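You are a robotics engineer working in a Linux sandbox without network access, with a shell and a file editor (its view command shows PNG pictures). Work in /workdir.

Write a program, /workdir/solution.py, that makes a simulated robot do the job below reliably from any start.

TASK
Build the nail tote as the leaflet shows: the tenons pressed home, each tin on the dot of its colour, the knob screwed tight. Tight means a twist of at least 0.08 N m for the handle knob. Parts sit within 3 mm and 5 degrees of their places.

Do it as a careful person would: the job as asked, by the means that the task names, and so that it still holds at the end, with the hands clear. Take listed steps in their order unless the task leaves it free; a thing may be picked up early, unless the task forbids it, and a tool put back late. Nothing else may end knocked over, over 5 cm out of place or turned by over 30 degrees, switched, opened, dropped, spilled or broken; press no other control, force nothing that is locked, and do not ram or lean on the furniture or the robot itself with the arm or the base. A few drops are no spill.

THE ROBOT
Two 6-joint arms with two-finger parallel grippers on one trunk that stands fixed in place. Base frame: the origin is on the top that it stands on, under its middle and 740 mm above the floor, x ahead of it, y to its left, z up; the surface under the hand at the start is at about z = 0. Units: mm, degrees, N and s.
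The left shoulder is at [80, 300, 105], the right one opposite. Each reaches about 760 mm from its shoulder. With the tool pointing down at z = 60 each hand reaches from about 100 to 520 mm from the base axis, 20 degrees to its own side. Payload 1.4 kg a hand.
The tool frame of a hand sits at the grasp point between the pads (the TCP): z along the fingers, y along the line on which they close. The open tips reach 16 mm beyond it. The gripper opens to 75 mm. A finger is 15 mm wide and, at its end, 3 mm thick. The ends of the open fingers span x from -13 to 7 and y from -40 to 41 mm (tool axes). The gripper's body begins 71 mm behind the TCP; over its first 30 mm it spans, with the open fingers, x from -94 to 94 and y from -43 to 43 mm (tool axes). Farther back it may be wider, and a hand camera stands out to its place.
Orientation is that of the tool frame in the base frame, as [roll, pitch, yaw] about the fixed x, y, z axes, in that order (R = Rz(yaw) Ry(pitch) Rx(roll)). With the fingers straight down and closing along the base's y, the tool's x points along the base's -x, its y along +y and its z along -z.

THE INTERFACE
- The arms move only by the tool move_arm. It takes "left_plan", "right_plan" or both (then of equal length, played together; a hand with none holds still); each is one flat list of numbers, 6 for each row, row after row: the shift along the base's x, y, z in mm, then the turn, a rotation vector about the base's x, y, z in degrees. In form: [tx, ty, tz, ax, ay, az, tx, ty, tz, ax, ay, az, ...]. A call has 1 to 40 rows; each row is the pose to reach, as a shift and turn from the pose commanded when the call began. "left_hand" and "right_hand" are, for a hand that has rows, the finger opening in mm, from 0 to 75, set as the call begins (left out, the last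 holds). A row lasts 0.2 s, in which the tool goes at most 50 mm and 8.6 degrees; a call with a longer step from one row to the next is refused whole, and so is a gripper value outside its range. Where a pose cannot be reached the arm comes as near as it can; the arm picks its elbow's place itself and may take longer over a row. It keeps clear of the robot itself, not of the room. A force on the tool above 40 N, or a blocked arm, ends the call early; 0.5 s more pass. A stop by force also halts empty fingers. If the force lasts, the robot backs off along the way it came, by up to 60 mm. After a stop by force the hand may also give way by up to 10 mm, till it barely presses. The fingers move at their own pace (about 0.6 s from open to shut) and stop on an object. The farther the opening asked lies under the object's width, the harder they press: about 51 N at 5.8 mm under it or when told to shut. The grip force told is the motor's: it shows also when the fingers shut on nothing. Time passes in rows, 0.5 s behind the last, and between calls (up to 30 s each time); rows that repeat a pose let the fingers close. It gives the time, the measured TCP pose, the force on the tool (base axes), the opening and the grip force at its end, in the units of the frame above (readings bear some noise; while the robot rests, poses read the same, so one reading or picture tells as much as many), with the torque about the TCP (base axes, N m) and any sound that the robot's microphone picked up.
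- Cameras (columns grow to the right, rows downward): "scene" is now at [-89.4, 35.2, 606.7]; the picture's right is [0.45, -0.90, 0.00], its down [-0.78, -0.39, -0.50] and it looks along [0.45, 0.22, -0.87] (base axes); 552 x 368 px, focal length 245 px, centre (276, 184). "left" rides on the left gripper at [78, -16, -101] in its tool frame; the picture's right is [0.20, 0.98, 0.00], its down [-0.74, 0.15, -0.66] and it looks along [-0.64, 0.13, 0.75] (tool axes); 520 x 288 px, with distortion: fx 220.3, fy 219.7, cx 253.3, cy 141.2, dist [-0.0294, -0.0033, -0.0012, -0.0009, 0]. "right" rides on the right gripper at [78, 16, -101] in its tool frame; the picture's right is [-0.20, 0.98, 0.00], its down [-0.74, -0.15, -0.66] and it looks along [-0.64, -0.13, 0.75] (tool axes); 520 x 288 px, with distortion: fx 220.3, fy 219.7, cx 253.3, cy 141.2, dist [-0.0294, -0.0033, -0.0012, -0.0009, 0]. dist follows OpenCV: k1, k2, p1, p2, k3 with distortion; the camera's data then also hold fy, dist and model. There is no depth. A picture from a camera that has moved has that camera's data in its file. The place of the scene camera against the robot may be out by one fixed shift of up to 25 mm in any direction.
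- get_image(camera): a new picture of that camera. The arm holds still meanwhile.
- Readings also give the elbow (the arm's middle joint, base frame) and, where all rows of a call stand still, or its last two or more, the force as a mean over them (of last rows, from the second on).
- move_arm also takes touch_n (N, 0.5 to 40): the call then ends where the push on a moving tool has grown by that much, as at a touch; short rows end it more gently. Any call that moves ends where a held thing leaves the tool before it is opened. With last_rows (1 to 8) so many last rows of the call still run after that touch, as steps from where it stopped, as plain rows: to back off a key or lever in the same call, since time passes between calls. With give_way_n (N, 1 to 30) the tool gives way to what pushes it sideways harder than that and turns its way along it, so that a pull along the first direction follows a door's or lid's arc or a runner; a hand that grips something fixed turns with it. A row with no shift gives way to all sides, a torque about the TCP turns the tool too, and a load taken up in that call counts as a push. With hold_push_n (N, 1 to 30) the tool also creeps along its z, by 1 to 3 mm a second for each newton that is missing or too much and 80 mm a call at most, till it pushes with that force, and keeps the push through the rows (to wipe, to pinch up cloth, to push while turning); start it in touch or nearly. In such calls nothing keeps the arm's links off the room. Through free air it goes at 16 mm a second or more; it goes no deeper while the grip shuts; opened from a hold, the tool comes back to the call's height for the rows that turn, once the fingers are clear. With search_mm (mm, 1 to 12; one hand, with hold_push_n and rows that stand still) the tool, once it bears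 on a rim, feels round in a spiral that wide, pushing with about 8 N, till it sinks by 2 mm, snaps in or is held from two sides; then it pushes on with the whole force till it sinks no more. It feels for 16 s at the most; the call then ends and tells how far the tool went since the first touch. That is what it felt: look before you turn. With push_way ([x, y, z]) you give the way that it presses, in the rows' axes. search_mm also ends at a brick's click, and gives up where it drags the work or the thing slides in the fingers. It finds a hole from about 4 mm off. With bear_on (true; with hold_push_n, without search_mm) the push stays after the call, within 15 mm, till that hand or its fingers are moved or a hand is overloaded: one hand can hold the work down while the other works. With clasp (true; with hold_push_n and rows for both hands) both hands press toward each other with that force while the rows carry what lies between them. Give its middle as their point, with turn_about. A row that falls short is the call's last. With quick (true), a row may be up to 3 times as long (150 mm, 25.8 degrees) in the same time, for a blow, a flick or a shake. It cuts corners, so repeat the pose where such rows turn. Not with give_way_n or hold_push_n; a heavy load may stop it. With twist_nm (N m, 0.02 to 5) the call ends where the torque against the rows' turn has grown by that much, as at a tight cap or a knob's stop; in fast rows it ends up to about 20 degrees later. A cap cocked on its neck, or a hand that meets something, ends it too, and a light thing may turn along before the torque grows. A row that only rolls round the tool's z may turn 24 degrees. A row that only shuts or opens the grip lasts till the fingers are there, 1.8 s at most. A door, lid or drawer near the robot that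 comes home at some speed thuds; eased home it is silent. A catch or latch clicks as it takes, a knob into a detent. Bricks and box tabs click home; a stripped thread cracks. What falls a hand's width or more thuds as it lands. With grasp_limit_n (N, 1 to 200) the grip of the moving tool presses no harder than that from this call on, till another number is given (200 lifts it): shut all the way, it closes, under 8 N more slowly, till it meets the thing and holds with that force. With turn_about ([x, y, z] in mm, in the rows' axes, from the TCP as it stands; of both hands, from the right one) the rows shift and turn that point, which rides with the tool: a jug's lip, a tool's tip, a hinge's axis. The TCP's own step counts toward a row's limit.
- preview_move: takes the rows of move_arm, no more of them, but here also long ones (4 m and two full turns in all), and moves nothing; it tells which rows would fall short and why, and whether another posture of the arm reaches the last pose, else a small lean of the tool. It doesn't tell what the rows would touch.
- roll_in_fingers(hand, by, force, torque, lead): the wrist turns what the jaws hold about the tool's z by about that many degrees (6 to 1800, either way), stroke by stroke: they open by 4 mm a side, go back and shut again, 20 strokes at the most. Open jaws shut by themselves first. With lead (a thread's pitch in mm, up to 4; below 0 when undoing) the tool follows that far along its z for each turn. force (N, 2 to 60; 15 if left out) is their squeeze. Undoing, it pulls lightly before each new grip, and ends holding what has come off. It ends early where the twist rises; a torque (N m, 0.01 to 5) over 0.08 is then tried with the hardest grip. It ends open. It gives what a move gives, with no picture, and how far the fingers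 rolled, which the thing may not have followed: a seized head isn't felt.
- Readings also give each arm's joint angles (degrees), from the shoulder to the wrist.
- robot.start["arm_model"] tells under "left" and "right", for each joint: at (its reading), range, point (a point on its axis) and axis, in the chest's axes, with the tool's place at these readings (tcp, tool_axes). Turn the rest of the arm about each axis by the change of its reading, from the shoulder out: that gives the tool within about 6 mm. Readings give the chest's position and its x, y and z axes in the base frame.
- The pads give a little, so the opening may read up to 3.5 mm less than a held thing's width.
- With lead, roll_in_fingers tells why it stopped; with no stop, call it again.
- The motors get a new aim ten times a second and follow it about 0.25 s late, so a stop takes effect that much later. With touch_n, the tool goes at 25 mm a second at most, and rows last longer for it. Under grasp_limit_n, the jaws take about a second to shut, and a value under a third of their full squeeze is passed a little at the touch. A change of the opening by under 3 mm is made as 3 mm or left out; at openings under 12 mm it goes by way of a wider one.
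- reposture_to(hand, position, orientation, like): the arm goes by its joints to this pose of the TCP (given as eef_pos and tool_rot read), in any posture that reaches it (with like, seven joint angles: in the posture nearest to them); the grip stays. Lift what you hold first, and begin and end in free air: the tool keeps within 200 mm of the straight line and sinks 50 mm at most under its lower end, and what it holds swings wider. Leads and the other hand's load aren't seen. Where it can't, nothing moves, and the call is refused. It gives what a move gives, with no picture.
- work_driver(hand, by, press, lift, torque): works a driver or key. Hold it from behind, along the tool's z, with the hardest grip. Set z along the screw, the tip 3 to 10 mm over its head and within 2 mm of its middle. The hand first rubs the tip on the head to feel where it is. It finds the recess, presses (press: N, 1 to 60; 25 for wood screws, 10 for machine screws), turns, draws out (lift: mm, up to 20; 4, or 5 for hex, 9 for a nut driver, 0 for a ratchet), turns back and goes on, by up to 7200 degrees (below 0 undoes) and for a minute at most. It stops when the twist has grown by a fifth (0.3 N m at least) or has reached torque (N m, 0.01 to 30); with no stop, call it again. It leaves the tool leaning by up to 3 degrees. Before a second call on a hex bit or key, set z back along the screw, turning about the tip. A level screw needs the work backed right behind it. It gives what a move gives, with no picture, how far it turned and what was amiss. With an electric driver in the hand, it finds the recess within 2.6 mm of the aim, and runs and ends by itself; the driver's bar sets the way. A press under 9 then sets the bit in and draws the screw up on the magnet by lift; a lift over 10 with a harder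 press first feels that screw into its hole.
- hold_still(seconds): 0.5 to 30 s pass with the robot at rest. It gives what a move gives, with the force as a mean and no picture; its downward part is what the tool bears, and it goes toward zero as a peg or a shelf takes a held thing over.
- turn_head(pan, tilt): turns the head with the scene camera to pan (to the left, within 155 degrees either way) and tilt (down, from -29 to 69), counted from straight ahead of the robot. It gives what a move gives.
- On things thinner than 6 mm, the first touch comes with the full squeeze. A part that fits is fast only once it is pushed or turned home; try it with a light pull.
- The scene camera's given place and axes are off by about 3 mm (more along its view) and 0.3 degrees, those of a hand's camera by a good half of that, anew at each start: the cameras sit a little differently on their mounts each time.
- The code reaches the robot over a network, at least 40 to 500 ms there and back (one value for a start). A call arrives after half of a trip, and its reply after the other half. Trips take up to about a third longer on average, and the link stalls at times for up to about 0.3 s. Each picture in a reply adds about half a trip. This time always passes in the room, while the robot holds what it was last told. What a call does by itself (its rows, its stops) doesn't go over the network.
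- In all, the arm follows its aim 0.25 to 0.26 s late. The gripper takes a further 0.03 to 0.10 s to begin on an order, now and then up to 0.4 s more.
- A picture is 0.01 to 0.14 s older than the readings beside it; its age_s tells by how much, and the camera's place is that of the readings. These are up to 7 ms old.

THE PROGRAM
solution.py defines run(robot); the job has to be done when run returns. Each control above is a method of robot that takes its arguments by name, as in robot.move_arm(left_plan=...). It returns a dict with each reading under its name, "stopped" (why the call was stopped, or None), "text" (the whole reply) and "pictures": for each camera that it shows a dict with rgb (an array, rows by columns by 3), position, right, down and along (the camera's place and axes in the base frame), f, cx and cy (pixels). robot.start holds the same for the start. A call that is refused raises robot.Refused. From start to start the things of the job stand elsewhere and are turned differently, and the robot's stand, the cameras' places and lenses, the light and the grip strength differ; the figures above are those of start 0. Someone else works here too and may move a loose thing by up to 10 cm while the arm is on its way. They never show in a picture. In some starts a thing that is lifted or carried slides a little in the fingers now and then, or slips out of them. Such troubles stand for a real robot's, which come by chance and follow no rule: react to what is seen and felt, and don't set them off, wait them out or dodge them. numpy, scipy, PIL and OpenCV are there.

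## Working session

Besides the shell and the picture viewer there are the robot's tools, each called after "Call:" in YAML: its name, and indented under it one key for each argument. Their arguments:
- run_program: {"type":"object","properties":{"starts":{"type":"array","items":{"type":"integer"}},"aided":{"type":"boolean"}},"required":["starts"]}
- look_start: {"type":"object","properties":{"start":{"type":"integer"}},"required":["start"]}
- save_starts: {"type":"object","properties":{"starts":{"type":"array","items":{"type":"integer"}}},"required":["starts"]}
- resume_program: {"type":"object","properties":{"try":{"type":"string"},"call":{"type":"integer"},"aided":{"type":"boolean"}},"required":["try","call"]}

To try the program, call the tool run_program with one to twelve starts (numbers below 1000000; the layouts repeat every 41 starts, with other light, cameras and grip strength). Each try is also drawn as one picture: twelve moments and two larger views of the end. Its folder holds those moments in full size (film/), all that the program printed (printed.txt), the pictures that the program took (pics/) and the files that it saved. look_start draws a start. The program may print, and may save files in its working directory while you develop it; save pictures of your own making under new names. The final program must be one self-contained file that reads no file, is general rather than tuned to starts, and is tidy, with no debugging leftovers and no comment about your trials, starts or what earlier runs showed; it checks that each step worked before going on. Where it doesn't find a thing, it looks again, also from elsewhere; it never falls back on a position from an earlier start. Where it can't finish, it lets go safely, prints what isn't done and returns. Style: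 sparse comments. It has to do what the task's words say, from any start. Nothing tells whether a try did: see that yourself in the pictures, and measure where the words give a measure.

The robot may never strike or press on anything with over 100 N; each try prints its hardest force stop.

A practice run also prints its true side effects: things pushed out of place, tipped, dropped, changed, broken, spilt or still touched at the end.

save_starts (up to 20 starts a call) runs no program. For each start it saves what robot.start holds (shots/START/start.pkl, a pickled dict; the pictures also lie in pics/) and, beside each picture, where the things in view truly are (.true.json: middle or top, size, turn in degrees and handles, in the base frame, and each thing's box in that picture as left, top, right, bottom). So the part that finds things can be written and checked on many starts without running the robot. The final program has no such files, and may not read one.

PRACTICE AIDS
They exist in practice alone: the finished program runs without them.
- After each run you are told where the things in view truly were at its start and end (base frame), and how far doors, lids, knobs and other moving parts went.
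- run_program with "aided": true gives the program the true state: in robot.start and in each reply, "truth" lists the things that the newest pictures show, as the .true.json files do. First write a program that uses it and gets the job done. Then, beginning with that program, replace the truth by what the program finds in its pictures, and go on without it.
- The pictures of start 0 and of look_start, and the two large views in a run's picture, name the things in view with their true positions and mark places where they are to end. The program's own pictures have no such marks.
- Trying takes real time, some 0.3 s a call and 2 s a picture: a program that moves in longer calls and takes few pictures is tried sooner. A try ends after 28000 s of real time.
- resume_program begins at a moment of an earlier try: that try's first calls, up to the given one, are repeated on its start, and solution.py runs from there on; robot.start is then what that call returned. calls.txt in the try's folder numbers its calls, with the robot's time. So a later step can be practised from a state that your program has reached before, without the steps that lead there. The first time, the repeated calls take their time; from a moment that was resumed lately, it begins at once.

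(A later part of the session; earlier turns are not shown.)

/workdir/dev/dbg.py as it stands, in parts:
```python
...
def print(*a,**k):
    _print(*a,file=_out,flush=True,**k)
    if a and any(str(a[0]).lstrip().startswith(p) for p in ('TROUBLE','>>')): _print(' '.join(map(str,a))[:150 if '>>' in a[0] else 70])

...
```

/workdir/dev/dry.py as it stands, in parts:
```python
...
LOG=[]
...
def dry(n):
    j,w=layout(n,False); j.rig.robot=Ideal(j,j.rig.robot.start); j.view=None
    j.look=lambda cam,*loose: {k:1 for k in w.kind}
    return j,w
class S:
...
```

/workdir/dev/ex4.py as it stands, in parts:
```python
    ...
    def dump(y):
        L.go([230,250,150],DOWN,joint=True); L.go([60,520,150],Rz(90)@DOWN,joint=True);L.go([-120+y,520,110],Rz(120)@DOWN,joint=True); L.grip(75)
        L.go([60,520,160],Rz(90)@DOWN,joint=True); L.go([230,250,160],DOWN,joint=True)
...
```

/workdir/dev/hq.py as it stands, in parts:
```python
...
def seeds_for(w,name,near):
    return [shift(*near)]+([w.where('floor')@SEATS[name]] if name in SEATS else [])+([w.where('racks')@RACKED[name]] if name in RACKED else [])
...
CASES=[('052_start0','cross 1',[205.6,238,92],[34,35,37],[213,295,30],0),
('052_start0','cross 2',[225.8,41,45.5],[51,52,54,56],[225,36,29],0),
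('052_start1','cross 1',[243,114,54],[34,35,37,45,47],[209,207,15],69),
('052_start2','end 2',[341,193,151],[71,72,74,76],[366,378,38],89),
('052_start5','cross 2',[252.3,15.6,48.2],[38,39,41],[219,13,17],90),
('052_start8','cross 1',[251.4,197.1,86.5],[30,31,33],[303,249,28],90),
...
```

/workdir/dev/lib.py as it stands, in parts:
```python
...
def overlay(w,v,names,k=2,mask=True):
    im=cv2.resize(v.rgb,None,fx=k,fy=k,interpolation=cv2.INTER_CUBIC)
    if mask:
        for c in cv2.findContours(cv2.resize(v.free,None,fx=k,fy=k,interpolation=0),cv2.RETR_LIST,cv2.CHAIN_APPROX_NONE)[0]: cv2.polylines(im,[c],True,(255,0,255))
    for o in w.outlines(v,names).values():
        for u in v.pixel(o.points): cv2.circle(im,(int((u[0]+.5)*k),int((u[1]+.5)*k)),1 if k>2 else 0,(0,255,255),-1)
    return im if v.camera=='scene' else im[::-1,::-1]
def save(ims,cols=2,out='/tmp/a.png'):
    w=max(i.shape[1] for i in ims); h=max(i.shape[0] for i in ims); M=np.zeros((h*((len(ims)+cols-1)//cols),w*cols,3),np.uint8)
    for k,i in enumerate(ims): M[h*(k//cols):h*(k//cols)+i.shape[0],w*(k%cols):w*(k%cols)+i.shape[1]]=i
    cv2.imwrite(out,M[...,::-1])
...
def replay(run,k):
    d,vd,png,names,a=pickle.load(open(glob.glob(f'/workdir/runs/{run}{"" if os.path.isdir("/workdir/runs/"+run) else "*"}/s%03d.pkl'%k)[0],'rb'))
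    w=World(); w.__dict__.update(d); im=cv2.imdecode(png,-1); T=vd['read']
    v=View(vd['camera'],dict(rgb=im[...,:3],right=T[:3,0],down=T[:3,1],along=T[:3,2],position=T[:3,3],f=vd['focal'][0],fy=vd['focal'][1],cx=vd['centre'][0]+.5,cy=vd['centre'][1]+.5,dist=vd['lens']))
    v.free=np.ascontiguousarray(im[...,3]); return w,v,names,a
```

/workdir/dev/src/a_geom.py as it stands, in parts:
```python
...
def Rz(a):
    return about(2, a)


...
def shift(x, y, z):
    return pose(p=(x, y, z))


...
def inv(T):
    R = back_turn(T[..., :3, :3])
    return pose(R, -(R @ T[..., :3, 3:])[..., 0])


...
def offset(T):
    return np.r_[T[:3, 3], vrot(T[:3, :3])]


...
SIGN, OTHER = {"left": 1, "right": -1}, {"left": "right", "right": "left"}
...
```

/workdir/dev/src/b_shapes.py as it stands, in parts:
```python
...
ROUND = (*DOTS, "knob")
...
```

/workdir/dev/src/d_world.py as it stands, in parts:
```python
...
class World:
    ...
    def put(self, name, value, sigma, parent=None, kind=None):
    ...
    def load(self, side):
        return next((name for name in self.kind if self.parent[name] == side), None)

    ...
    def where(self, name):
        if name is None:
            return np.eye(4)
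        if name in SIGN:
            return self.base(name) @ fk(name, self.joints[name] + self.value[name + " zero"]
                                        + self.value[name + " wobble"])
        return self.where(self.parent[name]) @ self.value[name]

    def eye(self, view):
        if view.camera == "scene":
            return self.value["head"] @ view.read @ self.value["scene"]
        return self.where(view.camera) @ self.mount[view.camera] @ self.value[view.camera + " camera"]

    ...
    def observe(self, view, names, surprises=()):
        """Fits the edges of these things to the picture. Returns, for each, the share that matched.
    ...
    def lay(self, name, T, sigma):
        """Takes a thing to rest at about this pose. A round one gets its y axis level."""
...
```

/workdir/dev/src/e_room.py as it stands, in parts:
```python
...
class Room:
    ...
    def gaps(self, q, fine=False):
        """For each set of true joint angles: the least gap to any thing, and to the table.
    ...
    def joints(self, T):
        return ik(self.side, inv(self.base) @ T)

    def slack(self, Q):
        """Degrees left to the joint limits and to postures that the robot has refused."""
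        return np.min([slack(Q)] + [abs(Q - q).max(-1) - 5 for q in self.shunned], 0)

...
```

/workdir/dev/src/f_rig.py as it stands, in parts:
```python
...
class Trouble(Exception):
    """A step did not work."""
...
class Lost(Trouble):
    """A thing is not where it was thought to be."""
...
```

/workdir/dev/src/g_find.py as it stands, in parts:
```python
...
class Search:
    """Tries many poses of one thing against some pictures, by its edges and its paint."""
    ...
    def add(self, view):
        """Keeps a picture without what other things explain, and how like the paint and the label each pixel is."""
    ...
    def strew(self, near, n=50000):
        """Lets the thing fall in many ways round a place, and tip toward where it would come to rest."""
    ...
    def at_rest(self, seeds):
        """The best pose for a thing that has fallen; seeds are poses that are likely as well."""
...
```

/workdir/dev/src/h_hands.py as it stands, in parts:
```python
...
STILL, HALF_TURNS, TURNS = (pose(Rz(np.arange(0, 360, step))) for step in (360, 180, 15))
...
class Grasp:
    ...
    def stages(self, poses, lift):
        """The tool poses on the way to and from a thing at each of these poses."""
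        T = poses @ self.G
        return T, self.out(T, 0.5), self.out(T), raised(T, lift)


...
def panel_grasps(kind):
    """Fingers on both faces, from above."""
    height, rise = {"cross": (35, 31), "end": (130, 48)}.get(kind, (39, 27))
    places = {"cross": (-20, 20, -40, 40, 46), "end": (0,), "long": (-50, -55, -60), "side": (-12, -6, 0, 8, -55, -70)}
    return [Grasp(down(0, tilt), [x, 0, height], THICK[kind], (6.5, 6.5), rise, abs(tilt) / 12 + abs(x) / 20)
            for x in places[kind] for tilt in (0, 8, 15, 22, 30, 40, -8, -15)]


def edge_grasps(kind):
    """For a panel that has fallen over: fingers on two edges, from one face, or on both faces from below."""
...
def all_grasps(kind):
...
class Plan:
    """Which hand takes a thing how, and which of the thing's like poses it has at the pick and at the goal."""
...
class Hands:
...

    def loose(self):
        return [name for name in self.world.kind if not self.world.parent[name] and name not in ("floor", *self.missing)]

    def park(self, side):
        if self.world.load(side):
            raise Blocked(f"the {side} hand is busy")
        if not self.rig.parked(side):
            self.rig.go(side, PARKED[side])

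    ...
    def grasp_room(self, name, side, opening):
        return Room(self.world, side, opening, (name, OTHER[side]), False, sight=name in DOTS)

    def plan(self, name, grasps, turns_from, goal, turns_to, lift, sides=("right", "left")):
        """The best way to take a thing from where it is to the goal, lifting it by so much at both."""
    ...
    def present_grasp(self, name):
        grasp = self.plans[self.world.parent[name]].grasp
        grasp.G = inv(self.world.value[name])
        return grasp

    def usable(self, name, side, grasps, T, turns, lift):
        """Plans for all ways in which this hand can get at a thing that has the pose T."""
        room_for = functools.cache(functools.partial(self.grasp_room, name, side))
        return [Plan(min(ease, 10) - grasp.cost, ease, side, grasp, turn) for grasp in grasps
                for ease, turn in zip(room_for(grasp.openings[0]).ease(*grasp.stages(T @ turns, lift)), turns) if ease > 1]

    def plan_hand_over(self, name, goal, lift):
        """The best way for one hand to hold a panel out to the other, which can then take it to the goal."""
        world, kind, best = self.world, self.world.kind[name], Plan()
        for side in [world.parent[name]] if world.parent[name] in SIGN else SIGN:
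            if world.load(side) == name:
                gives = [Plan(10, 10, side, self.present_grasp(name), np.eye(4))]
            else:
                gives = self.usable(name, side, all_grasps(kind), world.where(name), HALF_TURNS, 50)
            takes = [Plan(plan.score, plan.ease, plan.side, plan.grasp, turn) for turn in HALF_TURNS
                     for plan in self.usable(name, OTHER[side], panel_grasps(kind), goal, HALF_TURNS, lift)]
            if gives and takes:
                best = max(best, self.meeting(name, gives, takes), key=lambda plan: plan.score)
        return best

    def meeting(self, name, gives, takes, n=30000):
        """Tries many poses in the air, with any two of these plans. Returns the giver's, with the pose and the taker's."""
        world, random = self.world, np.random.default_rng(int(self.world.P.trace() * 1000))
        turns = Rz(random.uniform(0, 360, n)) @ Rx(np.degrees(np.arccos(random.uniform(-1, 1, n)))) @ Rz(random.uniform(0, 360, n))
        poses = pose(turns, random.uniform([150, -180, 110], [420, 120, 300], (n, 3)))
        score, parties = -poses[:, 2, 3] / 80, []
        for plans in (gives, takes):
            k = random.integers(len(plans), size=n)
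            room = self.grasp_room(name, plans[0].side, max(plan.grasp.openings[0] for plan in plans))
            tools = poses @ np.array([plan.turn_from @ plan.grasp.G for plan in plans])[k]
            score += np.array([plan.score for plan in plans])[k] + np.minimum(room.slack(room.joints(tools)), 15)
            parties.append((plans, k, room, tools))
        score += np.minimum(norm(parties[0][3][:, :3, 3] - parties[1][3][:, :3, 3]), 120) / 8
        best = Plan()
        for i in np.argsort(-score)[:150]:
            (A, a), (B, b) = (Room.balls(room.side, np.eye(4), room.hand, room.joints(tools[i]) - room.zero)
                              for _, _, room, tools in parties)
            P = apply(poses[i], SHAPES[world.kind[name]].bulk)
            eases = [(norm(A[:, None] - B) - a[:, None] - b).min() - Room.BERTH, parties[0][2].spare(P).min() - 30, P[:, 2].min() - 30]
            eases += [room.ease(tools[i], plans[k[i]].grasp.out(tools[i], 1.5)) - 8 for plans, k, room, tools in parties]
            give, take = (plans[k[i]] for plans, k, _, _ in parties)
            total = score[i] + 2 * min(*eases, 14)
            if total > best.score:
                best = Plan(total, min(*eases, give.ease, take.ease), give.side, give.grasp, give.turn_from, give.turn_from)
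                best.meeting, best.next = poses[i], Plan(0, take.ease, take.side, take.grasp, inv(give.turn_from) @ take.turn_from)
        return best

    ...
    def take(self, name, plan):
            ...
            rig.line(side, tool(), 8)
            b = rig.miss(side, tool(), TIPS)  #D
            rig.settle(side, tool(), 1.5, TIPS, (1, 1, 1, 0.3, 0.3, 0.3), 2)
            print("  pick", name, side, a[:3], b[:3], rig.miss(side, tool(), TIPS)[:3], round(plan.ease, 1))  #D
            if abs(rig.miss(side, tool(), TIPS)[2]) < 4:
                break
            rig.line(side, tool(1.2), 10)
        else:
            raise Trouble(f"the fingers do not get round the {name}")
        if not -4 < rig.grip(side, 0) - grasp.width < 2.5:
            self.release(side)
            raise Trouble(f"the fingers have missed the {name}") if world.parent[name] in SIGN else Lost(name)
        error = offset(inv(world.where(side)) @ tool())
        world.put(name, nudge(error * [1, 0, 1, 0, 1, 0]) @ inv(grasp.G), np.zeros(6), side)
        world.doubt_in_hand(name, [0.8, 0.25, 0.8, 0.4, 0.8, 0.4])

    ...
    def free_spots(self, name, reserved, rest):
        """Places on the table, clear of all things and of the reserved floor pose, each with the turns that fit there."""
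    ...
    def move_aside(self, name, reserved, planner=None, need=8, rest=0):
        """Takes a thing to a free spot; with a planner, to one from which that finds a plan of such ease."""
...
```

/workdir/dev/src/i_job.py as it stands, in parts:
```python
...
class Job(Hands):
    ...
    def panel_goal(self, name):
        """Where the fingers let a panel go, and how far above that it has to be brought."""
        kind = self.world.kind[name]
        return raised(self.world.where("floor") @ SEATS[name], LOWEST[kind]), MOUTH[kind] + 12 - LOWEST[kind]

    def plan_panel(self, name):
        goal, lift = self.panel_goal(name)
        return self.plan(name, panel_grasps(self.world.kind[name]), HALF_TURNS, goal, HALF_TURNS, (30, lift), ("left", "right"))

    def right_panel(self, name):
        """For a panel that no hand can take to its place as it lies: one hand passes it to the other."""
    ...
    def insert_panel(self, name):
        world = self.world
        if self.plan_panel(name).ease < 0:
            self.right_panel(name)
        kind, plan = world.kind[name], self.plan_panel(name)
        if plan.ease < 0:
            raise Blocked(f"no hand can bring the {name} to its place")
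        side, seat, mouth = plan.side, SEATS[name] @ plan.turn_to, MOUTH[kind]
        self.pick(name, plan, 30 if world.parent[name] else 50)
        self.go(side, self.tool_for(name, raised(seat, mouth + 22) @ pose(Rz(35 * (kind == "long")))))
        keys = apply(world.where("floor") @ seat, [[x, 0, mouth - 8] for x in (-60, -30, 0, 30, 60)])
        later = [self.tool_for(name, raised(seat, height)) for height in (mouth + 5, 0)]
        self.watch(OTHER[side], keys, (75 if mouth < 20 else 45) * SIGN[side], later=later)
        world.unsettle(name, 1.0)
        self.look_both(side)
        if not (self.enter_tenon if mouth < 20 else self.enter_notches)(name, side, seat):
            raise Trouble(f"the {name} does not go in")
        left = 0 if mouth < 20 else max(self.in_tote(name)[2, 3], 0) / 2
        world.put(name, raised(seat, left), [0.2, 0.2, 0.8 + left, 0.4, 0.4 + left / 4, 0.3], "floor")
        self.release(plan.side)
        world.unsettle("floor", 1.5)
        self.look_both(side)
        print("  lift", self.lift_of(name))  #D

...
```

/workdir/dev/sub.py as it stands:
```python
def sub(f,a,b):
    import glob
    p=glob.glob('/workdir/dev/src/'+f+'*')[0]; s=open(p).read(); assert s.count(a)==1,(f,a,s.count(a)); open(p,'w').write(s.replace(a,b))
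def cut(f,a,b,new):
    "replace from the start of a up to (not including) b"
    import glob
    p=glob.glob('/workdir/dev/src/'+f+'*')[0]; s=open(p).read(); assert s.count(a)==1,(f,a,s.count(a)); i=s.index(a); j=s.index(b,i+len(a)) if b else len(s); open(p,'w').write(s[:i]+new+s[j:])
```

```bash
cd /workdir/dev; grep -n "end 2\|TROUBLE\|LOST\|found" ../runs/052_start2/log.txt | head -30; cat dry3.py; cat src/e_room.py
```

```text
111:== CK end 2 call 247 pic 67 t 377.0
114:  pick end 2 left [  6.8  -0.4 -34.9] [-1.2  1.3 -0.6] [-1.4  1.4  0.2] 16.4
117:  TROUBLE the end 2 is not where it was 69 [('fit_panel', 2053), ('insert_panel', 2076), ('go', 1640), ('go', 1124)]
118:>> LOST end 2 left t 399.7 [340.8 193.1 151.5 -11.  -17.9   5.1]
123:  hunt end 2 left 0.24 0 4.0 [365.  312.4  29.7   0.4 127.1 127.1]
126:  hunt end 2 right 0.17 0 27.0 [383.  296.   18.7   0.8 126.9 126.9]
129:  hunt end 2 left 0.15 0 35.9 [ 398.6  329.2    6.1    6.6 -124.1 -124.1]
132:  hunt end 2 right 0.16 0 247.8 [357.4 226.3  14.6  89.4 -12.1 -12.1]
135:  hunt end 2 left 0.15 0 1.4 [356.9 227.6  15.1  89.4 -11.9 -11.9]
138:  hunt end 2 right 0.15 0 1.3 [356.7 228.7  16.   89.4 -11.7 -11.7]
141:  hunt end 2 left 0.15 0 4.6 [358.5 232.9  15.   89.4 -12.5 -12.5]
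144:  hunt end 2 right 0.15 0 0.9 [357.6 232.9  15.8  89.4 -12.2 -12.2]
145:  TROUBLE the end 2 is not where it was 87 [('recover', 2478), ('hunt', 1627)]
150:  hunt end 2 left 0.24 0 9.9 [365.3 313.7  28.    1.1 126.8 126.8]
153:  hunt end 2 right 0.18 0 34.2 [ 392.   321.6    6.     0.5 -127.1 -127.1]
156:  hunt end 2 left 0.16 0 2.1 [ 391.5  322.1    6.     1.9 -126.4 -126.4]
159:  hunt end 2 right 0.14 0 0.5 [ 391.6  321.6    6.     1.8 -126.5 -126.5]
162:  hunt end 2 left 0.15 0 239.3 [358.3 227.1  14.9  89.4 -12.2 -12.2]
165:  hunt end 2 right 0.15 0 15.5 [357.9 242.2  16.7  89.3 -12.8 -12.8]
168:  hunt end 2 left 0.16 0.34 11.7 [352.8 251.2  22.7  89.4 -12.5 -12.5]
171:  hunt end 2 right 0.15 0 0.6 [353.7 251.1  22.8  89.3 -12.7 -12.7]
172:  TROUBLE the end 2 is not where it was 105 [('recover', 2478), ('hunt', 1627)]
177:  hunt end 2 left 0.27 0.55 6.4 [ 372.   311.2   33.5   -8.  -119.9 -120. ]
180:  hunt end 2 right 0.26 0.55 3.2 [ 370.9  310.3   36.7   -8.6 -119.8 -118.6]
181:>> found end 2 [365.7 382.3  36.8] tilt 89 t 902 [  6.3 -13.3   1.2] 89
182:  TROUBLE the end 2 is not where it was 111 [('fit_panel', 2053), ('insert_panel', 2070), ('right_panel', 2040)]
183:>> LOST end 2 None t 901.9 [ 370.6  311.4   36.    -8.6 -118.7 -119.2]
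188:  hunt end 2 left 0.26 0 21.2 [ 371.1  313.4   23.8    0.8 -126.9 -126.9]
191:  hunt end 2 right 0.24 0 2.4 [367.5 314.2  25.5   1.1 126.8 126.8]
194:  hunt end 2 left 0.24 0 9.2 [ 375.8  316.6   18.6    1.4 -126.6 -126.6]
from dry import *
rng=np.random.default_rng(int(sys.argv[1]))
for trial in range(int(sys.argv[2])):
    n=rng.integers(30); j,w=dry(n); name=sys.argv[3:][trial%len(sys.argv[3:])].replace('_',' '); LOG.clear(); kind=w.kind[name]
    j.park('left'); j.park('right'); j.oriented=True
    place=j.work_place()
    for k in j.in_the_way(place): w.value[k]=next(j.free_spots(k,place,0))[0]
    w.value['floor']=place
    for k in SEATS:
        if k==name: break
        w.put(k,SEATS[k],[1]*6,'floor')
    a=w.where(name)[:2,3]; w.put(name,shift(0,0,-500),[1]*6); room=Room(w,'left',without=(name,'right'))
    for _ in range(1000):
        rest=RESTS[kind][1]@HALF_TURNS[rng.integers(2)]; xy=a+(place[:2,3]-a)*rng.random()+rng.normal(size=2)*45
        T=pose(Rz(rng.uniform(0,360)),[*xy,0])@rest
        for z in (0,14,24,54):
            if room.spare(apply(raised(T,z),SHAPES[kind].points)).min()>-.6: break
        else: continue
        break
    w.put(name,raised(T,z),[1]*6); t0=time.time(); c0=j.rig.reply['clock']
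    def step():
        if j.plan_panel(name).ease<0: j.right_panel(name)
        p=j.plan_panel(name)
        if p.ease<0: raise Blocked('no plan')
        j.pick(name,p,50); j.go(p.side,j.tool_for(name,raised(SEATS[name]@p.turn_to,MOUTH[kind]+22)))
    j.hunt=lambda n,near,seeds: w.put(n,seeds[0],[1]*6)
    try: j.attempt(step,3); e=j.plan_panel(name).ease
    except Trouble as t: e=-99
    print(n,name,xy.round(),z,'ease %.1f'%e,'cpu %.0f t %.0f'%(time.time()-t0,j.rig.reply['clock']-c0),*[' '.join(l.split()[:7])[:50]+';' for l in LOG if 'aside' in l or 'hand over' in l],*[l[:70] for l in LOG if 'TROUBLE' in l],flush=True)
# ---------------------------------------------------------------- keeping clear

PARKED = {side: pose(down(55 * s, 25), [218, 530 * s, 235]) for side, s in SIGN.items()}
# Balls (x, z, radius) that fill the upper arm, the forearm and the wrist, from the far joint of each.
LIMBS = ([(0, 0, 48), (0, -60, 40)],
         [(0, 0, 46), (-8, -40, 46), (-20, -85, 40), (-30, -130, 40), (-40, -175, 42), (-45, -215, 46)],
         [(-4, -45, 44), (0, -5, 34), (-40, -2, 34), (-70, -3, 36)])


def hand_balls(side, opening):
    """Balls (x, y, z, radius) that fill a hand, in its tool frame."""
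    balls = []
    for z in (14.5, 9, 2, -6, -15, -26, -39, -53):
        r = np.interp(-z, [-16, 4, 16, 38, 60], [3, 6, 9, 18, 26]) / 2
        back = np.interp(-z, [-14, 20, 62], [-9, -37, -90])
        for x in np.linspace(back + r, 6.5 - r, 4):
            balls += [[x, s * (opening / 2 + r), z, r] for s in (-1, 1)]
    wide = max(43, opening / 2 + 14) - 8
    balls += [[x, y * wide, z, 8] for x in np.linspace(-86, 0, 5) for y in (-1, -0.5, 0, 0.5, 1) for z in (-71, -93)]
    balls += [[-44, 0, z, 31] for z in (-115, -145)]
    lens = np.array([80, -16 * SIGN[side], -104])
    balls += [[*((1 - t) * np.array([-15, 0, -116]) + t * lens - [0, 0, 6 * t]), 7] for t in np.linspace(0, 0.85, 7)]
    return np.array(balls + [[*lens, 20]], float)


class Room:
    """The free space around one arm and what it holds, with everything else as it stands now.

    Things named in without are left out; the other arm, if named there, counts as parked. It also stands at
    the tool poses in later. With sight, the line from the camera to the fingertips has to stay free as well.
    """

    FAR, CRUISE, BERTH = 40.0, 72.0, 22.0

    def __init__(self, world, side, opening=None, without=(), loaded=True, later=(), sight=False, berth=BERTH):
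        self.side, self.base, self.shunned = side, world.base(side), world.shunned[side]
        self.hand = hand_balls(side, world.opening[side] if opening is None else opening)
        if sight:
            lens = world.mount[side][:3, 3]
            self.hand = np.r_[self.hand, [[*(lens + t * ([0, 0, 14] - lens)), 3] for t in np.linspace(0.2, 0.8, 9)]]
        load = world.load(side)
        if load and loaded:
            bulk = SHAPES[world.kind[load]].bulk
            self.hand = np.r_[self.hand, np.c_[apply(world.value[load], bulk), np.zeros(len(bulk))]]
        self.solids = []
        for name, solid, T in world.solids():
            if name != load and name not in without:
                corners = apply(T, solid.corners)
                self.solids.append((solid, inv(T), corners.min(0) - self.FAR, corners.max(0) + self.FAR))
        other = OTHER[side]
        stands = [PARKED[other] if other in without else world.where(other), *later]
        self.robot = np.vstack([world.body[side], *(self.arm_balls(world, other, T) + [0, 0, 0, berth] for T in stands)])
        self.own, self.zero = np.arange(len(self.robot)) < len(world.body[side]), world.value[side + " zero"]

    @classmethod
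    def arm_balls(cls, world, side, T=None):
        hand = hand_balls(side, world.opening[side])
        q = ik(side, inv(world.base(side)) @ (world.where(side) if T is None else T))
        return np.column_stack(cls.balls(side, world.base(side), np.r_[hand[hand[:, 3] > 10], hand[::3]], q))

    @staticmethod
    def balls(side, base, hand, q):
        T, (shoulder, elbow, wrist, knuckle) = links(side, q)
        across = unit(np.cross(elbow - shoulder, wrist - elbow))
        limbs = []
        for (a, b), balls in zip(((shoulder, elbow), (elbow, wrist), (wrist, knuckle)), LIMBS):
            along = unit(b - a)
            limbs += [b + x * np.cross(across, along) + z * along for x, z, _ in balls]
        points = np.concatenate([hand[:, :3] @ back_turn(T[..., :3, :3]) + T[..., None, :3, 3],
                                 np.stack(limbs, -2)], -2)
        return apply(base, points), np.r_[hand[:, 3], [r for balls in LIMBS for _, _, r in balls]]

    def gaps(self, q, fine=False):
        """For each set of true joint angles: the least gap to any thing, and to the table.

        With fine, gaps at the fingertips count for more, as these can be placed exactly.
        """
        points, radii = self.balls(self.side, self.base, self.hand, q)
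        P, r = points.reshape(-1, 3), np.broadcast_to(radii, points.shape[:-1]).ravel()
        gap = np.full(len(P), self.FAR)
        x, y, z = np.ascontiguousarray(P.T)
        for solid, back, low, high in self.solids:
            i = np.flatnonzero(z - r < high[2])
            i = i[(x[i] + r[i] > low[0]) & (x[i] - r[i] < high[0])]
            i = i[(y[i] + r[i] > low[1]) & (y[i] - r[i] < high[1])]
            if len(i):
                gap[i] = np.minimum(gap[i], solid.distance(apply(back, P[i])) - r[i])
        gain = np.ones(len(radii))
        if fine:
            gain[:len(self.hand)] = np.interp(self.hand[:, 2], [-55, -10, 10], [1, 3, 4])
        gap, height = gap.reshape(points.shape[:-1]) * gain, (points[..., 2] - radii) * gain
        return np.minimum(gap.min(-1), self.apart(q - self.zero, 0.45 if fine else 1)), height.min(-1)

    def apart(self, q, care=1):
        """The least gap to the rest of the robot at these joint readings; less care draws that to its body toward 5."""
        points, radii = self.balls(self.side, np.eye(4), self.hand, q)
        few = np.flatnonzero((np.arange(len(radii)) % 3 == 0) | (radii > 10))
        A, B = points[..., few, :], self.robot[:, :3]
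        apart = np.sqrt(np.maximum((A * A).sum(-1)[..., None] + (B * B).sum(1) - 2 * A @ B.T, 0))
        apart = (apart - radii[few, None]).min(-2) - self.robot[:, 3]
        body = np.minimum(apart[..., self.own].min(-1), (mount_gaps(points) - radii).min(-1))
        return np.minimum(apart[..., ~self.own].min(-1), 5 + (body - 5) * care)

    def spare(self, P):
        """How far these points are from all things."""
        gaps = [solid.distance(apply(back, P)) for solid, back, _, _ in self.solids] + [mount_gaps(P)]
        return np.min(gaps + [norm(P - ball[:3]) - ball[3] for ball in self.robot], 0)

    def joints(self, T):
        return ik(self.side, inv(self.base) @ T)

    def slack(self, Q):
        """Degrees left to the joint limits and to postures that the robot has refused."""
        return np.min([slack(Q)] + [abs(Q - q).max(-1) - 5 for q in self.shunned], 0)

    def ease(self, *stages):
        """How well the arm takes each run of tool poses: the least of its gaps in mm and its slack in like measure."""
        Q = self.joints(np.array(stages))
        ease = np.array(np.minimum(3 * self.slack(Q).min(0) - 3, self.FAR))
        for q in Q:
            if (ease > 0).any():
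                gap, height = self.gaps(q[ease > 0], True)
                ease[ease > 0] = np.minimum(ease[ease > 0], np.minimum(gap, 2 * height))
        return ease

    def route(self, start, goal, margin=22.0):
        """A smooth path between two postures, bent away from whatever is near, and the gap it has to spare."""
        t = np.linspace(0, 1, 26)[:, None]
        t = t * t * (3 - 2 * t) * 0.4 + t * 0.6
        bends = np.c_[3 * t * (1 - t) ** 2, 3 * t * t * (1 - t)]
        straight, (end_gaps, end_heights) = start + (goal - start) * t, self.gaps(np.array([start, goal]))
        room = min(3.0, self.slack(start), self.slack(goal))

        def judge(pulls):
            Q = straight + bends @ pulls
            tools = fk(self.side, Q)[..., :3, 3]
            away = np.stack([norm(tools - tools[:, :1]), norm(tools - tools[:, -1:])], -1)
            gap, height = self.gaps(Q)
            short = np.maximum(np.minimum((end_gaps + 0.2 * away).min(-1), margin) - gap,
                               (np.minimum((end_heights + 0.4 * away).min(-1), self.CRUISE) - height) / 2)
            short = np.maximum(short, 0) + 5 * np.maximum(room - self.slack(Q), 0)
            length = norm(np.diff(tools, axis=1)).sum(1) + 2 * norm(np.diff(Q, axis=1)).sum(1)
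            return length + 12 * short.sum(1) + 60 * short.max(1), short.max(1), np.minimum(gap, height).min(1)

        random = np.random.default_rng(len(self.shunned))
        best = np.zeros((2, 6))
        cost, short, gap = (v[0] for v in judge(best[None]))
        for k in range(50):
            if short < 1 + k / 6:
                break
            size = np.array([22, 25, 22, 28, 18, 25]) * random.choice([0.15, 0.4, 1.0], (20, 1, 1))
            pulls = best * (k > 2) + size * (random.normal(size=(20, 2, 6)) + random.normal(size=(20, 1, 6)))
            results = judge(pulls)
            i = results[0].argmin()
            if results[0][i] < cost:
                best, (cost, short, gap) = pulls[i], (v[i] for v in results)
        return straight + bends @ best, gap - min(*end_gaps, *end_heights, 10)
```

```bash
cd /workdir/dev; cat dry.py; cat > q49.py <<'EOF'
from dry import *
import hq
run,name,near,pics,mid,tilt=hq.CASES[3]; S=None; ims=[]
for k in pics[:3]:
    w,v,names,_=replay(run,k); w.put(name,shift(0,0,-500),np.zeros(6)); w.observe(v,[n for n in names if n!=name])
    if S is None: S=Search(w,name); S.strew(np.array(near)); seeds=hq.seeds_for(w,name,near)
    S.world=w; S.add(v); T,s=S.at_rest(np.array(seeds)); seeds.append(T)
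    w.lay(name,T,3); print(s,w.observe(v,[name]),offset(w.where(name))); ims.append(overlay(w,v,[name,'rod'],1,False))
pickle.dump(w.__dict__,open('/tmp/w49.pkl','wb'))
save([cv2.resize(i,None,fx=1.4,fy=1.2) for i in ims],2)
EOF
python3 q49.py
```

```text
"""ideal robot, no vision: checks the flow and the planning"""
import q8,lib,sys,traceback
from q8 import *
from scipy.spatial.transform import Rotation as Rot
LOG=[]
lib.print=lambda *a,**k: LOG.append(' '.join(map(str,a))); lib.NPIC=[0]; lib.traceback=traceback; lib.gather=lib.report=lambda *a: None
class Ideal:
    class Refused(Exception): pass
    def __init__(s,job,start):
        s.job=job; s.start=start; s.d=dict(start,stopped=None,text=''); s.cmd={k:job.rig.arms[k].pose for k in SIGN}; s.q={k:job.rig.arms[k].q for k in SIGN}; s.rows=0
    def move_arm(s,**kw):
        d=dict(s.d,text='snap' if sys._getframe(2).f_code.co_name=='press' else '',stopped='the torque grew' if 'twist_nm' in kw else None)
        for n in SIGN:
            if n+'_plan' in kw:
                rows=np.array(kw[n+'_plan']).reshape(-1,6); assert len(rows)<=40; arm=s.job.rig.arms[n]
                st=np.diff(np.r_[np.zeros((1,6)),rows][:,:3],axis=0); assert norm(st).max()<=50
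                for r in rows:
                    T=pose(rotv(r[3:])@s.cmd[n][:3,:3],s.cmd[n][:3,3]+r[:3]); a=ik(n,T)-arm.bias; b=arm.band(s.q[n])/arm.friction; s.q[n]=np.clip(s.q[n],a-b,a+b)
                s.cmd[n]=T; T=fk(n,s.q[n]); d['clock']+=.2*len(rows)+.7
                d[n+'_eef_pos']=list(T[:3,3]); d[n+'_tool_rot']=list(Rot.from_matrix(T[:3,:3]).as_euler('xyz',degrees=True))
                if n+'_hand' in kw: d[n+'_gripper_width']=kw[n+'_hand'] or s.job.plans[n].grasp.width-1; d[n+'_grip_force']=0 if kw[n+'_hand'] else 50
        s.d=d; return d
    def reposture_to(s,hand,**k): s.cmd[hand]=fk(hand,s.q[hand]); return dict(s.d,stopped=None,text='')
    def preview_move(s,**k): LOG.append('preview'); return dict(text='')
    def turn_head(s,**k): return s.d
def dry(n):
    j,w=layout(n,False); j.rig.robot=Ideal(j,j.rig.robot.start); j.view=None
    j.look=lambda cam,*loose: {k:1 for k in w.kind}
    return j,w
class S:
    def __init__(s,*a): pass
    def shows(s,n): return True
    def hidden(s,n): return False
lib.Survey=S
Build.knob_gap=lambda s: 8
if __name__=='__main__':
  for n in map(int,sys.argv[1:]):
    j,w=dry(n); LOG.clear(); t0=time.time()
    try:
        j.park('left'); j.park('right')
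        for tag,step in list(j.steps())[1:]:
            LOG.append('== '+tag); j.attempt(step)
        j.park('left'); j.park('right')
    except Exception as e: print('   FAIL',tag,repr(e),[(t.name,t.lineno) for t in traceback.extract_tb(e.__traceback__)][-5:])
    print(n,'t=%.0f cpu %.0f'%(j.rig.reply['clock'],time.time()-t0),'picks',sum('pick' in l for l in LOG),'previews',LOG.count('preview'),*[l[:200] for l in LOG if 'TROUBLE' in l],flush=True)Traceback (most recent call last):
  File "/workdir/dev/q49.py", line 7, in <module>
    S.world=w; S.add(v); T,s=S.at_rest(np.array(seeds)); seeds.append(T)
               ~~~~~^^^
  File "all.py", line 1366, in add
AttributeError: 'S' object has no attribute 'bare'
```

View /tmp/a.png

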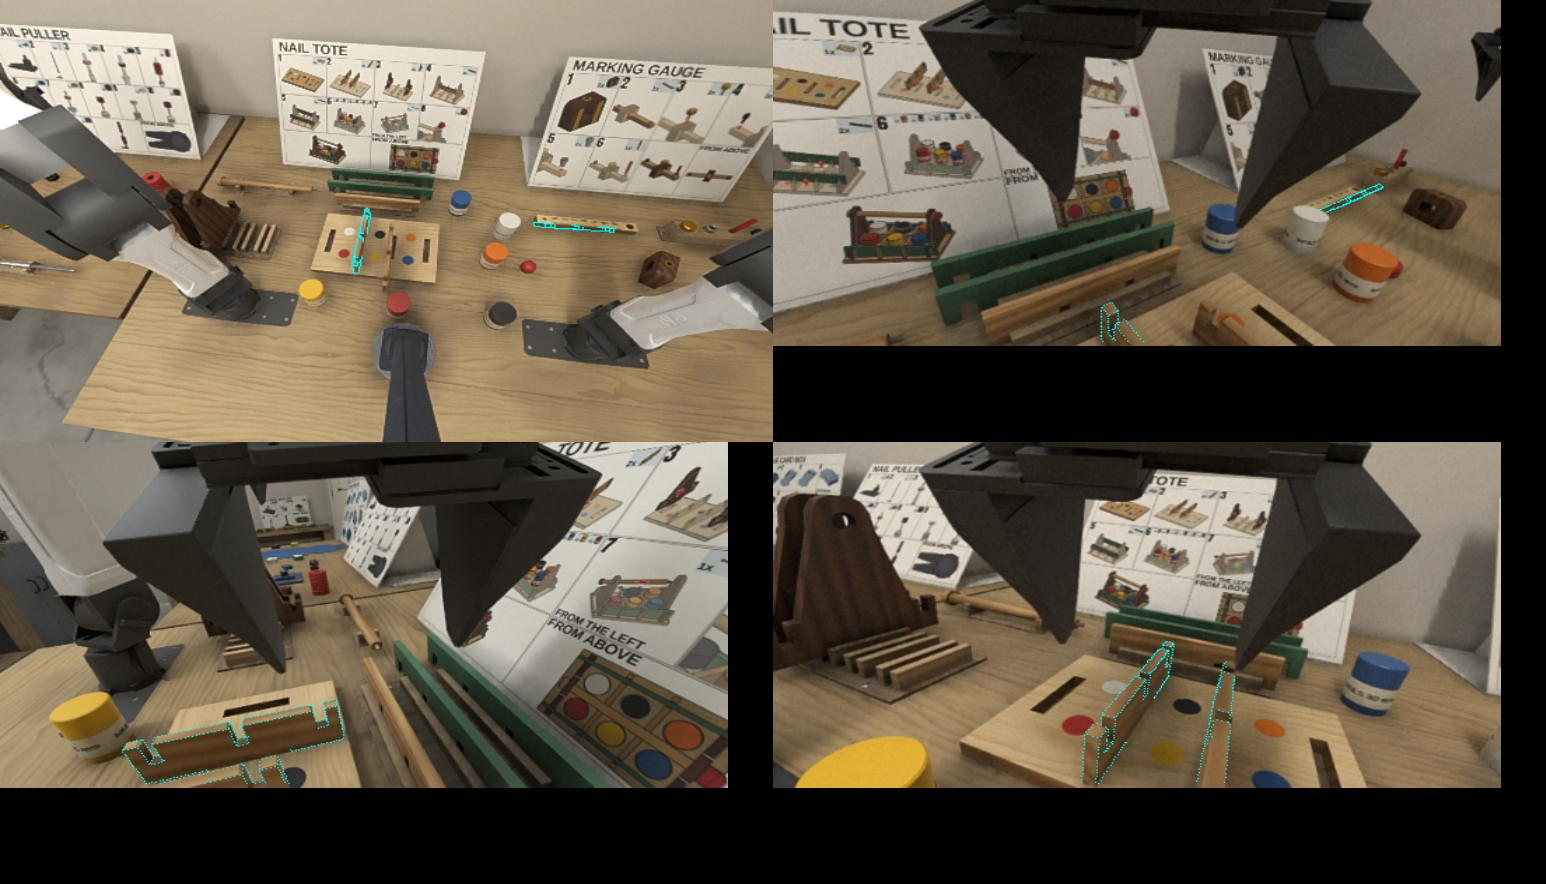

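```bash
cd /workdir/dev; sed -i 's/^from dry import \*/from lib import */' q49.py; python3 q49.py; cat > q50.py <<'EOF'
from dry import *
j,w=dry(2); w.__dict__.update(pickle.load(open('/tmp/w49.pkl','rb'))); name='end 2'
print(offset(inv(w.where('racks'))@w.where(name)), w.where(name).round(2))
for side in SIGN:
    print(side,[(round(p.ease,1),offset(p.grasp.G).round()) for p in j.usable(name,side,all_grasps('end'),w.where(name),HALF_TURNS,50)][:8])
    for g in edge_grasps('end')[::4]:
        r=j.grasp_room(name,side,g.openings[0])
        for T in HALF_TURNS:
            st=np.array(g.stages(w.where(name)@T,50)); Q=r.joints(st)
            if st[0][2,2]<-.3 and side=='left': print(offset(g.G).round(),r.slack(Q).round(),np.array(r.gaps(Q,True)).round())
EOF
python3 q50.py
```

```text
0.2042180355285877 {'end 2': np.float64(0.30185563114097247)} [341.58 267.94  60.56 -58.19  31.23 113.15]
0.27195094553383536 {'end 2': np.float64(0.5519064252398691)} [ 370.55  310.43   35.88   -8.33 -118.63 -119.21]
0.18798104234281732 {'end 2': np.float64(0.5286943957124964)} [ 369.97  309.45   36.86   -8.12 -117.54 -118.75]
[  41.26  157.32   37.     -8.48 -117.62 -119.02] [[ -0.97   0.22  -0.09 369.97]
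 [ -0.09  -0.     1.   309.45]
 [  0.22   0.97   0.02  36.86]
 [  0.     0.     0.     1.  ]]
left [(np.float64(11.1), array([70.,  6., 20., 90., -0.,  0.])), (np.float64(11.1), array([70.,  6., 20., 90., -0.,  0.])), (np.float64(7.5), array([70., 11., 20., 90., -0.,  0.])), (np.float64(7.5), array([70., 11., 20., 90., -0.,  0.])), (np.float64(37.9), array([ 72.,   7.,  20.,  89., -16., -16.])), (np.float64(37.9), array([ 72.,   7.,  20.,  89., -16., -16.])), (np.float64(39.0), array([ 72.,  12.,  20.,  89., -16., -16.])), (np.float64(39.0), array([ 72.,  12.,  20.,  89., -16., -16.]))]
[  66.    6.   20.    0.  127. -127.] [-60. -60. -59. -60.] [[ 40.  40.  40.  40.]
 [107. 121. 135. 161.]]
[  64.    7.   20.  -21.  116. -116.] [-60. -60. -60. -60.] [[ 25.  23.  21.  40.]
 [ 82.  95. 108. 132.]]
[  69.    7.   20.  -16. -119.  119.] [-59. -59. -59. -59.] [[ 40.  40.  40.  40.]
 [106. 121. 135. 161.]]
[70.  6. 20. 90. -0.  0.] [16. 13. 10.  5.] [[ 23.  24.  26.  38.]
 [ 90. 104. 118. 145.]]
[ 72.   7.  20.  89. -16. -16.] [30. 29. 27. 22.] [[ 38.  39.  40.  40.]
 [109. 124. 138. 164.]]
[67.  7. 20. 89. 12. 12.] [ 2. -2. -5. -8.] [[-15. -16. -18.   0.]
 [ 68.  82.  96. 122.]]
[ -70.    6.   20.    0.  127. -127.] [-60. -60. -60. -60.] [[-24. -21. -22. -36.]
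 [ 41.  88. 102. 128.]]
[ -72.    7.   20.  -21.  116. -116.] [-60. -60. -60. -60.] [[-48. -51. -54. -52.]
 [ 42.  65.  78. 102.]]
[ -67.    7.   20.  -16. -119.  119.] [-61. -60. -60. -61.] [[-30. -24. -19. -10.]
 [ 50.  88. 102. 128.]]
[-66.   6.  20.  90.  -0.   0.] [ 4.  1. -3. -7.] [[-53. -48. -45. -52.]
 [ 41.  71.  86. 112.]]
[-64.   7.  20.  89. -16. -16.] [27. 26. 25. 23.] [[-30. -24. -18. -13.]
 [ 49.  91. 105. 131.]]
[-69.   7.  20.  89.  12.  12.] [-29. -30. -31. -34.] [[-61. -53. -54. -63.]
 [ 34.  45.  56.  83.]]
[  0.   6. -12.  69.  69. -69.] [15. 12.  9.  4.] [[  3.   5.   7.  18.]
 [ 72.  92. 106. 132.]]
[  0.   7. -14.  54.  54. -78.] [10.  7.  3. -1.] [[ -1.   1.   2.  14.]
 [ 71.  91. 105. 131.]]
right []
```

```bash
cd /workdir/dev; cat > q50.py <<'EOF'
from dry import *
j,w=dry(2); j.park('left'); j.park('right'); keep={k:dict(getattr(w,k)) for k in ('joints','opening')}; w.__dict__.update(pickle.load(open('/tmp/w49.pkl','rb'))); name='end 2'
w.__dict__.update(keep)
goal,lift=j.panel_goal(name)
for side in SIGN: print(side,[(round(p.ease,1),offset(p.grasp.G).round()) for p in j.usable(name,side,panel_grasps('end'),goal,HALF_TURNS,lift)])
t0=time.time(); p=j.plan_hand_over(name,goal,lift); print(p.ease,p.side,time.time()-t0)
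print(j.move_aside(name,w.where('floor'),lambda: j.plan_hand_over(name,goal,lift),3,rest=1),time.time()-t0); print(*LOG,sep='\n')
EOF
python3 q50.py
```

```text
left [(np.float64(1.8), array([  0.,   0., 130.,   0., 172.,   0.])), (np.float64(13.6), array([  0.,   0., 130.,   0., 165.,   0.])), (np.float64(24.2), array([  0.,   0., 130.,   0., 158.,   0.])), (np.float64(34.5), array([  0.,   0., 130.,   0., 150.,   0.])), (np.float64(36.4), array([  0.,   0., 130.,   0., 140.,   0.]))]
right []
-inf None 0.1607646942138672
False 0.6761739253997803
```

```bash
cd /workdir/dev; cat >> q50.py <<'EOF'
fl=w.where('floor'); print(offset(fl),{k:w.where(k)[:2,3].round() for k in ROUND})
grasps=all_grasps('end'); us=[plan.grasp for side in SIGN for plan in j.usable(name, side, grasps, w.where(name), HALF_TURNS, 65)]; grasps=[g for g in grasps if g in us]; print(len(grasps))
for spot,turns in j.free_spots(name,fl,1):
    p=j.plan(name,grasps,HALF_TURNS,spot,turns,(65,65)); print(spot[:2,3],len(turns),p.ease)
EOF
python3 q50.py | tail -n +4
```

```text
False 0.6804370880126953

[223.76  76.6   14.03  -0.1    0.04 -90.61] {'white': array([ 237., -258.]), 'black': array([ 394., -116.]), 'orange': array([ 316., -139.]), 'red': array([83., 10.]), 'yellow': array([ 238., -121.]), 'blue': array([ 193., -175.]), 'knob': array([ 101., -123.])}
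6
```

```bash
cd /workdir/dev; cat > _e.py <<'EOF'
from sub import *
cut('h_hands','''    def plan_hand_over(self, name, goal, lift):''','''    def meeting(self''','''    def plan_hand_over(self, name, goal, lift):
        """The best way for one hand to hold a panel out to the other, which takes it to the goal or else hands it back."""
        world, kind, plans = self.world, self.world.kind[name], [Plan()]

        def turned(plans):
            return [Plan(plan.score, plan.ease, plan.side, plan.grasp, turn) for plan in plans for turn in HALF_TURNS]

        takes = {side: turned(self.usable(name, side, panel_grasps(kind), goal, HALF_TURNS, lift)) for side in SIGN}
        gives = {side: [Plan(10, 10, side, self.present_grasp(name), np.eye(4))] if world.load(side) == name else
                 self.usable(name, side, all_grasps(kind), world.where(name), HALF_TURNS, 50)
                 for side in ([world.parent[name]] if world.parent[name] in SIGN else SIGN)}
        plans += [self.meeting(name, gives[side], takes[OTHER[side]]) for side in gives]
        for side in gives if max(plan.ease for plan in plans) < 1 else ():
            back = self.meeting(name, turned([Plan(-g.cost, 10, OTHER[side], g) for g in edge_grasps(kind)]), takes[side])
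            plans += [self.meeting(name, gives[side], turned([back]))] if back.ease > 1 else []
        return max(plans, key=lambda plan: (plan.ease >= 1, plan.score))

''')
sub('h_hands','''        world, random = self.world, np.random.default_rng(int(self.world.P.trace() * 1000))
        turns = Rz(''','''        if not gives or not takes:
            return Plan()
        world, random = self.world, np.random.default_rng(int(self.world.P.trace() * 1000))
        turns = Rz(''')
sub('i_job','''        if self.plan_panel(name).ease < 0:
            self.right_panel(name)
''','''        for _ in range(2):
            if self.plan_panel(name).ease < 0:
                self.right_panel(name)
''')
sub('h_hands','''            raise Trouble(f"the fingers do not get round the {name}")
''','''            fixed = world.parent[name] in ("floor", *SIGN)
            raise Trouble(f"the fingers do not get round the {name}") if fixed else Lost(name)
''')
sub('dry3' if 0 else 'h_hands','''    def loose(self):''','''    def loose(self):''')
EOF
python3 _e.py; sed -i 's/        if j.plan_panel(name).ease<0: j.right_panel(name)/        for _ in range(2):\n            if j.plan_panel(name).ease<0: j.right_panel(name)/' dry3.py
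cat > q50.py <<'EOF'
from dry import *
j,w=dry(2); j.park('left'); j.park('right'); keep={k:dict(getattr(w,k)) for k in ('joints','opening')}; w.__dict__.update(pickle.load(open('/tmp/w49.pkl','rb'))); name='end 2'
w.__dict__.update(keep); t0=time.time()
for _ in range(2):
    if j.plan_panel(name).ease<0: j.right_panel(name)
print(j.plan_panel(name).ease,time.time()-t0); print(*LOG,sep='\n')
EOF
python3 q50.py; (OMP_NUM_THREADS=1 python3 dry3.py 5 8 end_1 end_2 side_1 side_2 > /tmp/d1.txt 2>&1 &  OMP_NUM_THREADS=1 python3 dry3.py 6 8 end_2 long cross_2 side_1 > /tmp/d2.txt 2>&1; wait; cat /tmp/d1.txt /tmp/d2.txt | cut -c1-220)
```

```text
20 end 1 [241. 149.] 54 ease 16.1 cpu 3 t 54 hand over end 1 left 15.4 [;
8 end 2 [250. 283.] 24 ease 32.3 cpu 8 t 91 aside end 2 left 4.3 [ 0.; hand over end 2 right 8.7 [69.5;
5 side 1 [413.  -8.] 54 ease 14.6 cpu 3 t 49 hand over side 1 right 12.0 [;
10 side 2 [403.  37.] 24 ease 22.5 cpu 4 t 46 hand over side 2 right 9.3 [-107.5;
3 end 1 [313. 181.] 54 ease 35.0 cpu 3 t 46 hand over end 1 left 32.0 [;
1 end 2 [263. 143.] 54 ease 40.0 cpu 2 t 56 hand over end 2 right 12.3 [;
23 side 1 [305.  18.] 54 ease 6.2 cpu 4 t 51 hand over side 1 right 6.5 [-107.5;
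29 side 2 [341. 147.] 54 ease 23.2 cpu 4 t 46 hand over side 2 left 15.0 [;
13 end 2 [337. 180.] 24 ease 33.1 cpu 8 t 99 aside end 2 left 8.2 [ 66.5; hand over end 2 right 8.7 [;
9 long [455. 206.] 54 ease 4.0 cpu 3 t 50 hand over long left 3.5 [ 76.5;
23 cross 2 [221. 293.] 24 ease 40.0 cpu 2 t 58 hand over cross 2 left 3.5 [-39.51;
1 side 1 [390. 122.] 54 ease 12.8 cpu 4 t 60 hand over side 1 left 12.7 [;
9 end 2 [283. 331.] 24 ease 20.6 cpu 16 t 99 aside end 2 left 8.7 [ 0.; hand over end 2 right 8.7 [;
29 long [327. 122.] 54 ease 4.0 cpu 4 t 44 hand over long left 3.5 [ 76.5;
0 cross 2 [154.  95.] 54 ease 28.7 cpu 4 t 52 hand over cross 2 left 14.5 [;
7 side 1 [396. 106.] 24 ease 2.2 cpu 4 t 53 hand over side 1 left 3.6 [;Traceback (most recent call last):
  File "/workdir/dev/q50.py", line 5, in <module>
    if j.plan_panel(name).ease<0: j.right_panel(name)
                                  ~~~~~~~~~~~~~^^^^^^
  File "all.py", line 2111, in right_panel
lib.Lost: the end 2 is not where it was
```

```bash
cd /workdir/dev; cat > q50.py <<'EOF'
from dry import *
j,w=dry(2); j.park('left'); j.park('right'); keep={k:dict(getattr(w,k)) for k in ('joints','opening')}; w.__dict__.update(pickle.load(open('/tmp/w49.pkl','rb'))); name='end 2'
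w.__dict__.update(keep); t0=time.time()
m=Hands.meeting
def mm(s,name,g,t):
    p=m(s,name,g,t); print(len(g),len(t),p.side,p.ease,p.score,*((offset(p.grasp.G).round(),offset(p.next.grasp.G).round(),offset(p.next.turn_from).round(),offset(p.meeting).round()) if p.side else ())); return p
Hands.meeting=mm
for _ in range(2):
    if j.plan_panel(name).ease<0: j.right_panel(name)
print(j.plan_panel(name).ease,time.time()-t0); print(*LOG,sep='\n')
EOF
python3 q50.py
```

```text
12 0 None -inf -inf
0 10 None -inf -inf
120 10 right 10 77.76252814462671 [  0.   6. -12.  69.  69. -69.] [  0.   0. 130.   0. 140.   0.] [  0.   0.   0.   0.  -0. 180.] [ 414. -106.  152.  -28.   61.  120.]
12 2 left -13.711564647157385 93.17684754875225 [70.  6. 20. 90. -0.  0.] [  0.   6. -12.  69.  69. -69.] [  0.   0.   0.   0.  -0. 180.] [191.  59. 273.   7.  91.   5.]
120 0 None -inf -infTraceback (most recent call last):
  File "/workdir/dev/q50.py", line 9, in <module>
    if j.plan_panel(name).ease<0: j.right_panel(name)
                                  ~~~~~~~~~~~~~^^^^^^
  File "all.py", line 2111, in right_panel
lib.Lost: the end 2 is not where it was
```

```bash
cd /workdir/dev; cat > _e.py <<'EOF'
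from sub import *
cut('h_hands','''        for side in gives if max(''','''        return max(plans''','''        for side in gives if max(plan.ease for plan in plans) < 1 else ():
            for _, grasps in itertools.groupby(edge_grasps(kind), lambda grasp: grasp.width):
                there = self.meeting(name, gives[side], turned([Plan(-g.cost, 10, OTHER[side], g) for g in grasps]))
                if there.ease >= 1 and self.meeting(name, turned([there.next]), takes[side]).ease >= 1:
                    plans.append(there)
''')
EOF
python3 _e.py; python3 q50.py
```

```text
12 0 None -inf -inf
0 10 None -inf -inf
12 96 left 4.101170811884728 52.47215700357799 [70.  6. 20. 90. -0.  0.] [70.  6. 20. 90. -0.  0.] [  0.   0.   0.   0.  -0. 180.] [308.  91. 234. -17. 168.   3.]
2 10 right 10 79.43067585119627 [70.  6. 20. 90. -0.  0.] [  0.   0. 130.   0. 165.   0.] [  0.   0.   0.   0.   0. 180.] [ 378. -155.  186.  -69.  -10.  -10.]
12 16 left -3.439537888270795 31.47041981176025 [ 72.   7.  20.  89. -16. -16.] [  0.   7. -14.  54.  54. -78.] [  0.   0.   0.   0.  -0. 180.] [286.  21. 290. -34. 150.   8.]
12 8 left 10 74.33109006583535 [70.  6. 20. 90. -0.  0.] [ 68.   0.   1.   0.   0. 180.] [  0.   0.   0.   0.  -0. 180.] [305.  86. 262.   9.  87.  87.]
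2 10 right 10 77.1906945545987 [ 68.   0.   1.   0.   0. 180.] [  0.   0. 130.   0. 140.   0.] [  0.   0.   0.   0.   0. 180.] [298.   3. 198. -78.  48.  51.]
0 96 None -inf -inf
0 16 None -inf -inf
0 8 None -inf -inf
1 10 right 10 87.73974600028156 [  68.   -0.    1.    0.    0. -180.] [  0.   0. 130.   0. 150.   0.] [  0.   0.   0.   0.  -0. 180.] [ 345. -138.  216.  -71.  -99. -106.]
35.66470586767984 7.015774250030518
  hand over end 2 left 10 [69.5  6.  20.  90.  -0.   0. ] [305.08  86.19 261.51   9.4   87.13  86.59] [ 68.   0.   1.   0.   0. 180.]
  pick end 2 left [ -4.19  -0.2  -18.3 ] [-0.34 -0.03 -0.02] [-0.34 -0.03 -0.02] 10
preview
  pick end 2 right [22.22 22.52  7.24] [-0.01 -0.52  0.51] [-0.01 -0.52  0.51] 10
  hand over end 2 right 10 [  67.77   -0.      0.94    0.14    0.   -180.  ] [ 345.05 -138.12  215.77  -70.96  -98.82 -106.4 ] [  0.   0. 130.   0. 150.   0.]
  pick end 2 left [ 11.81 -42.22 -30.89] [1.98 2.35 1.33] [2.96 3.94 0.9 ] 34.5
```

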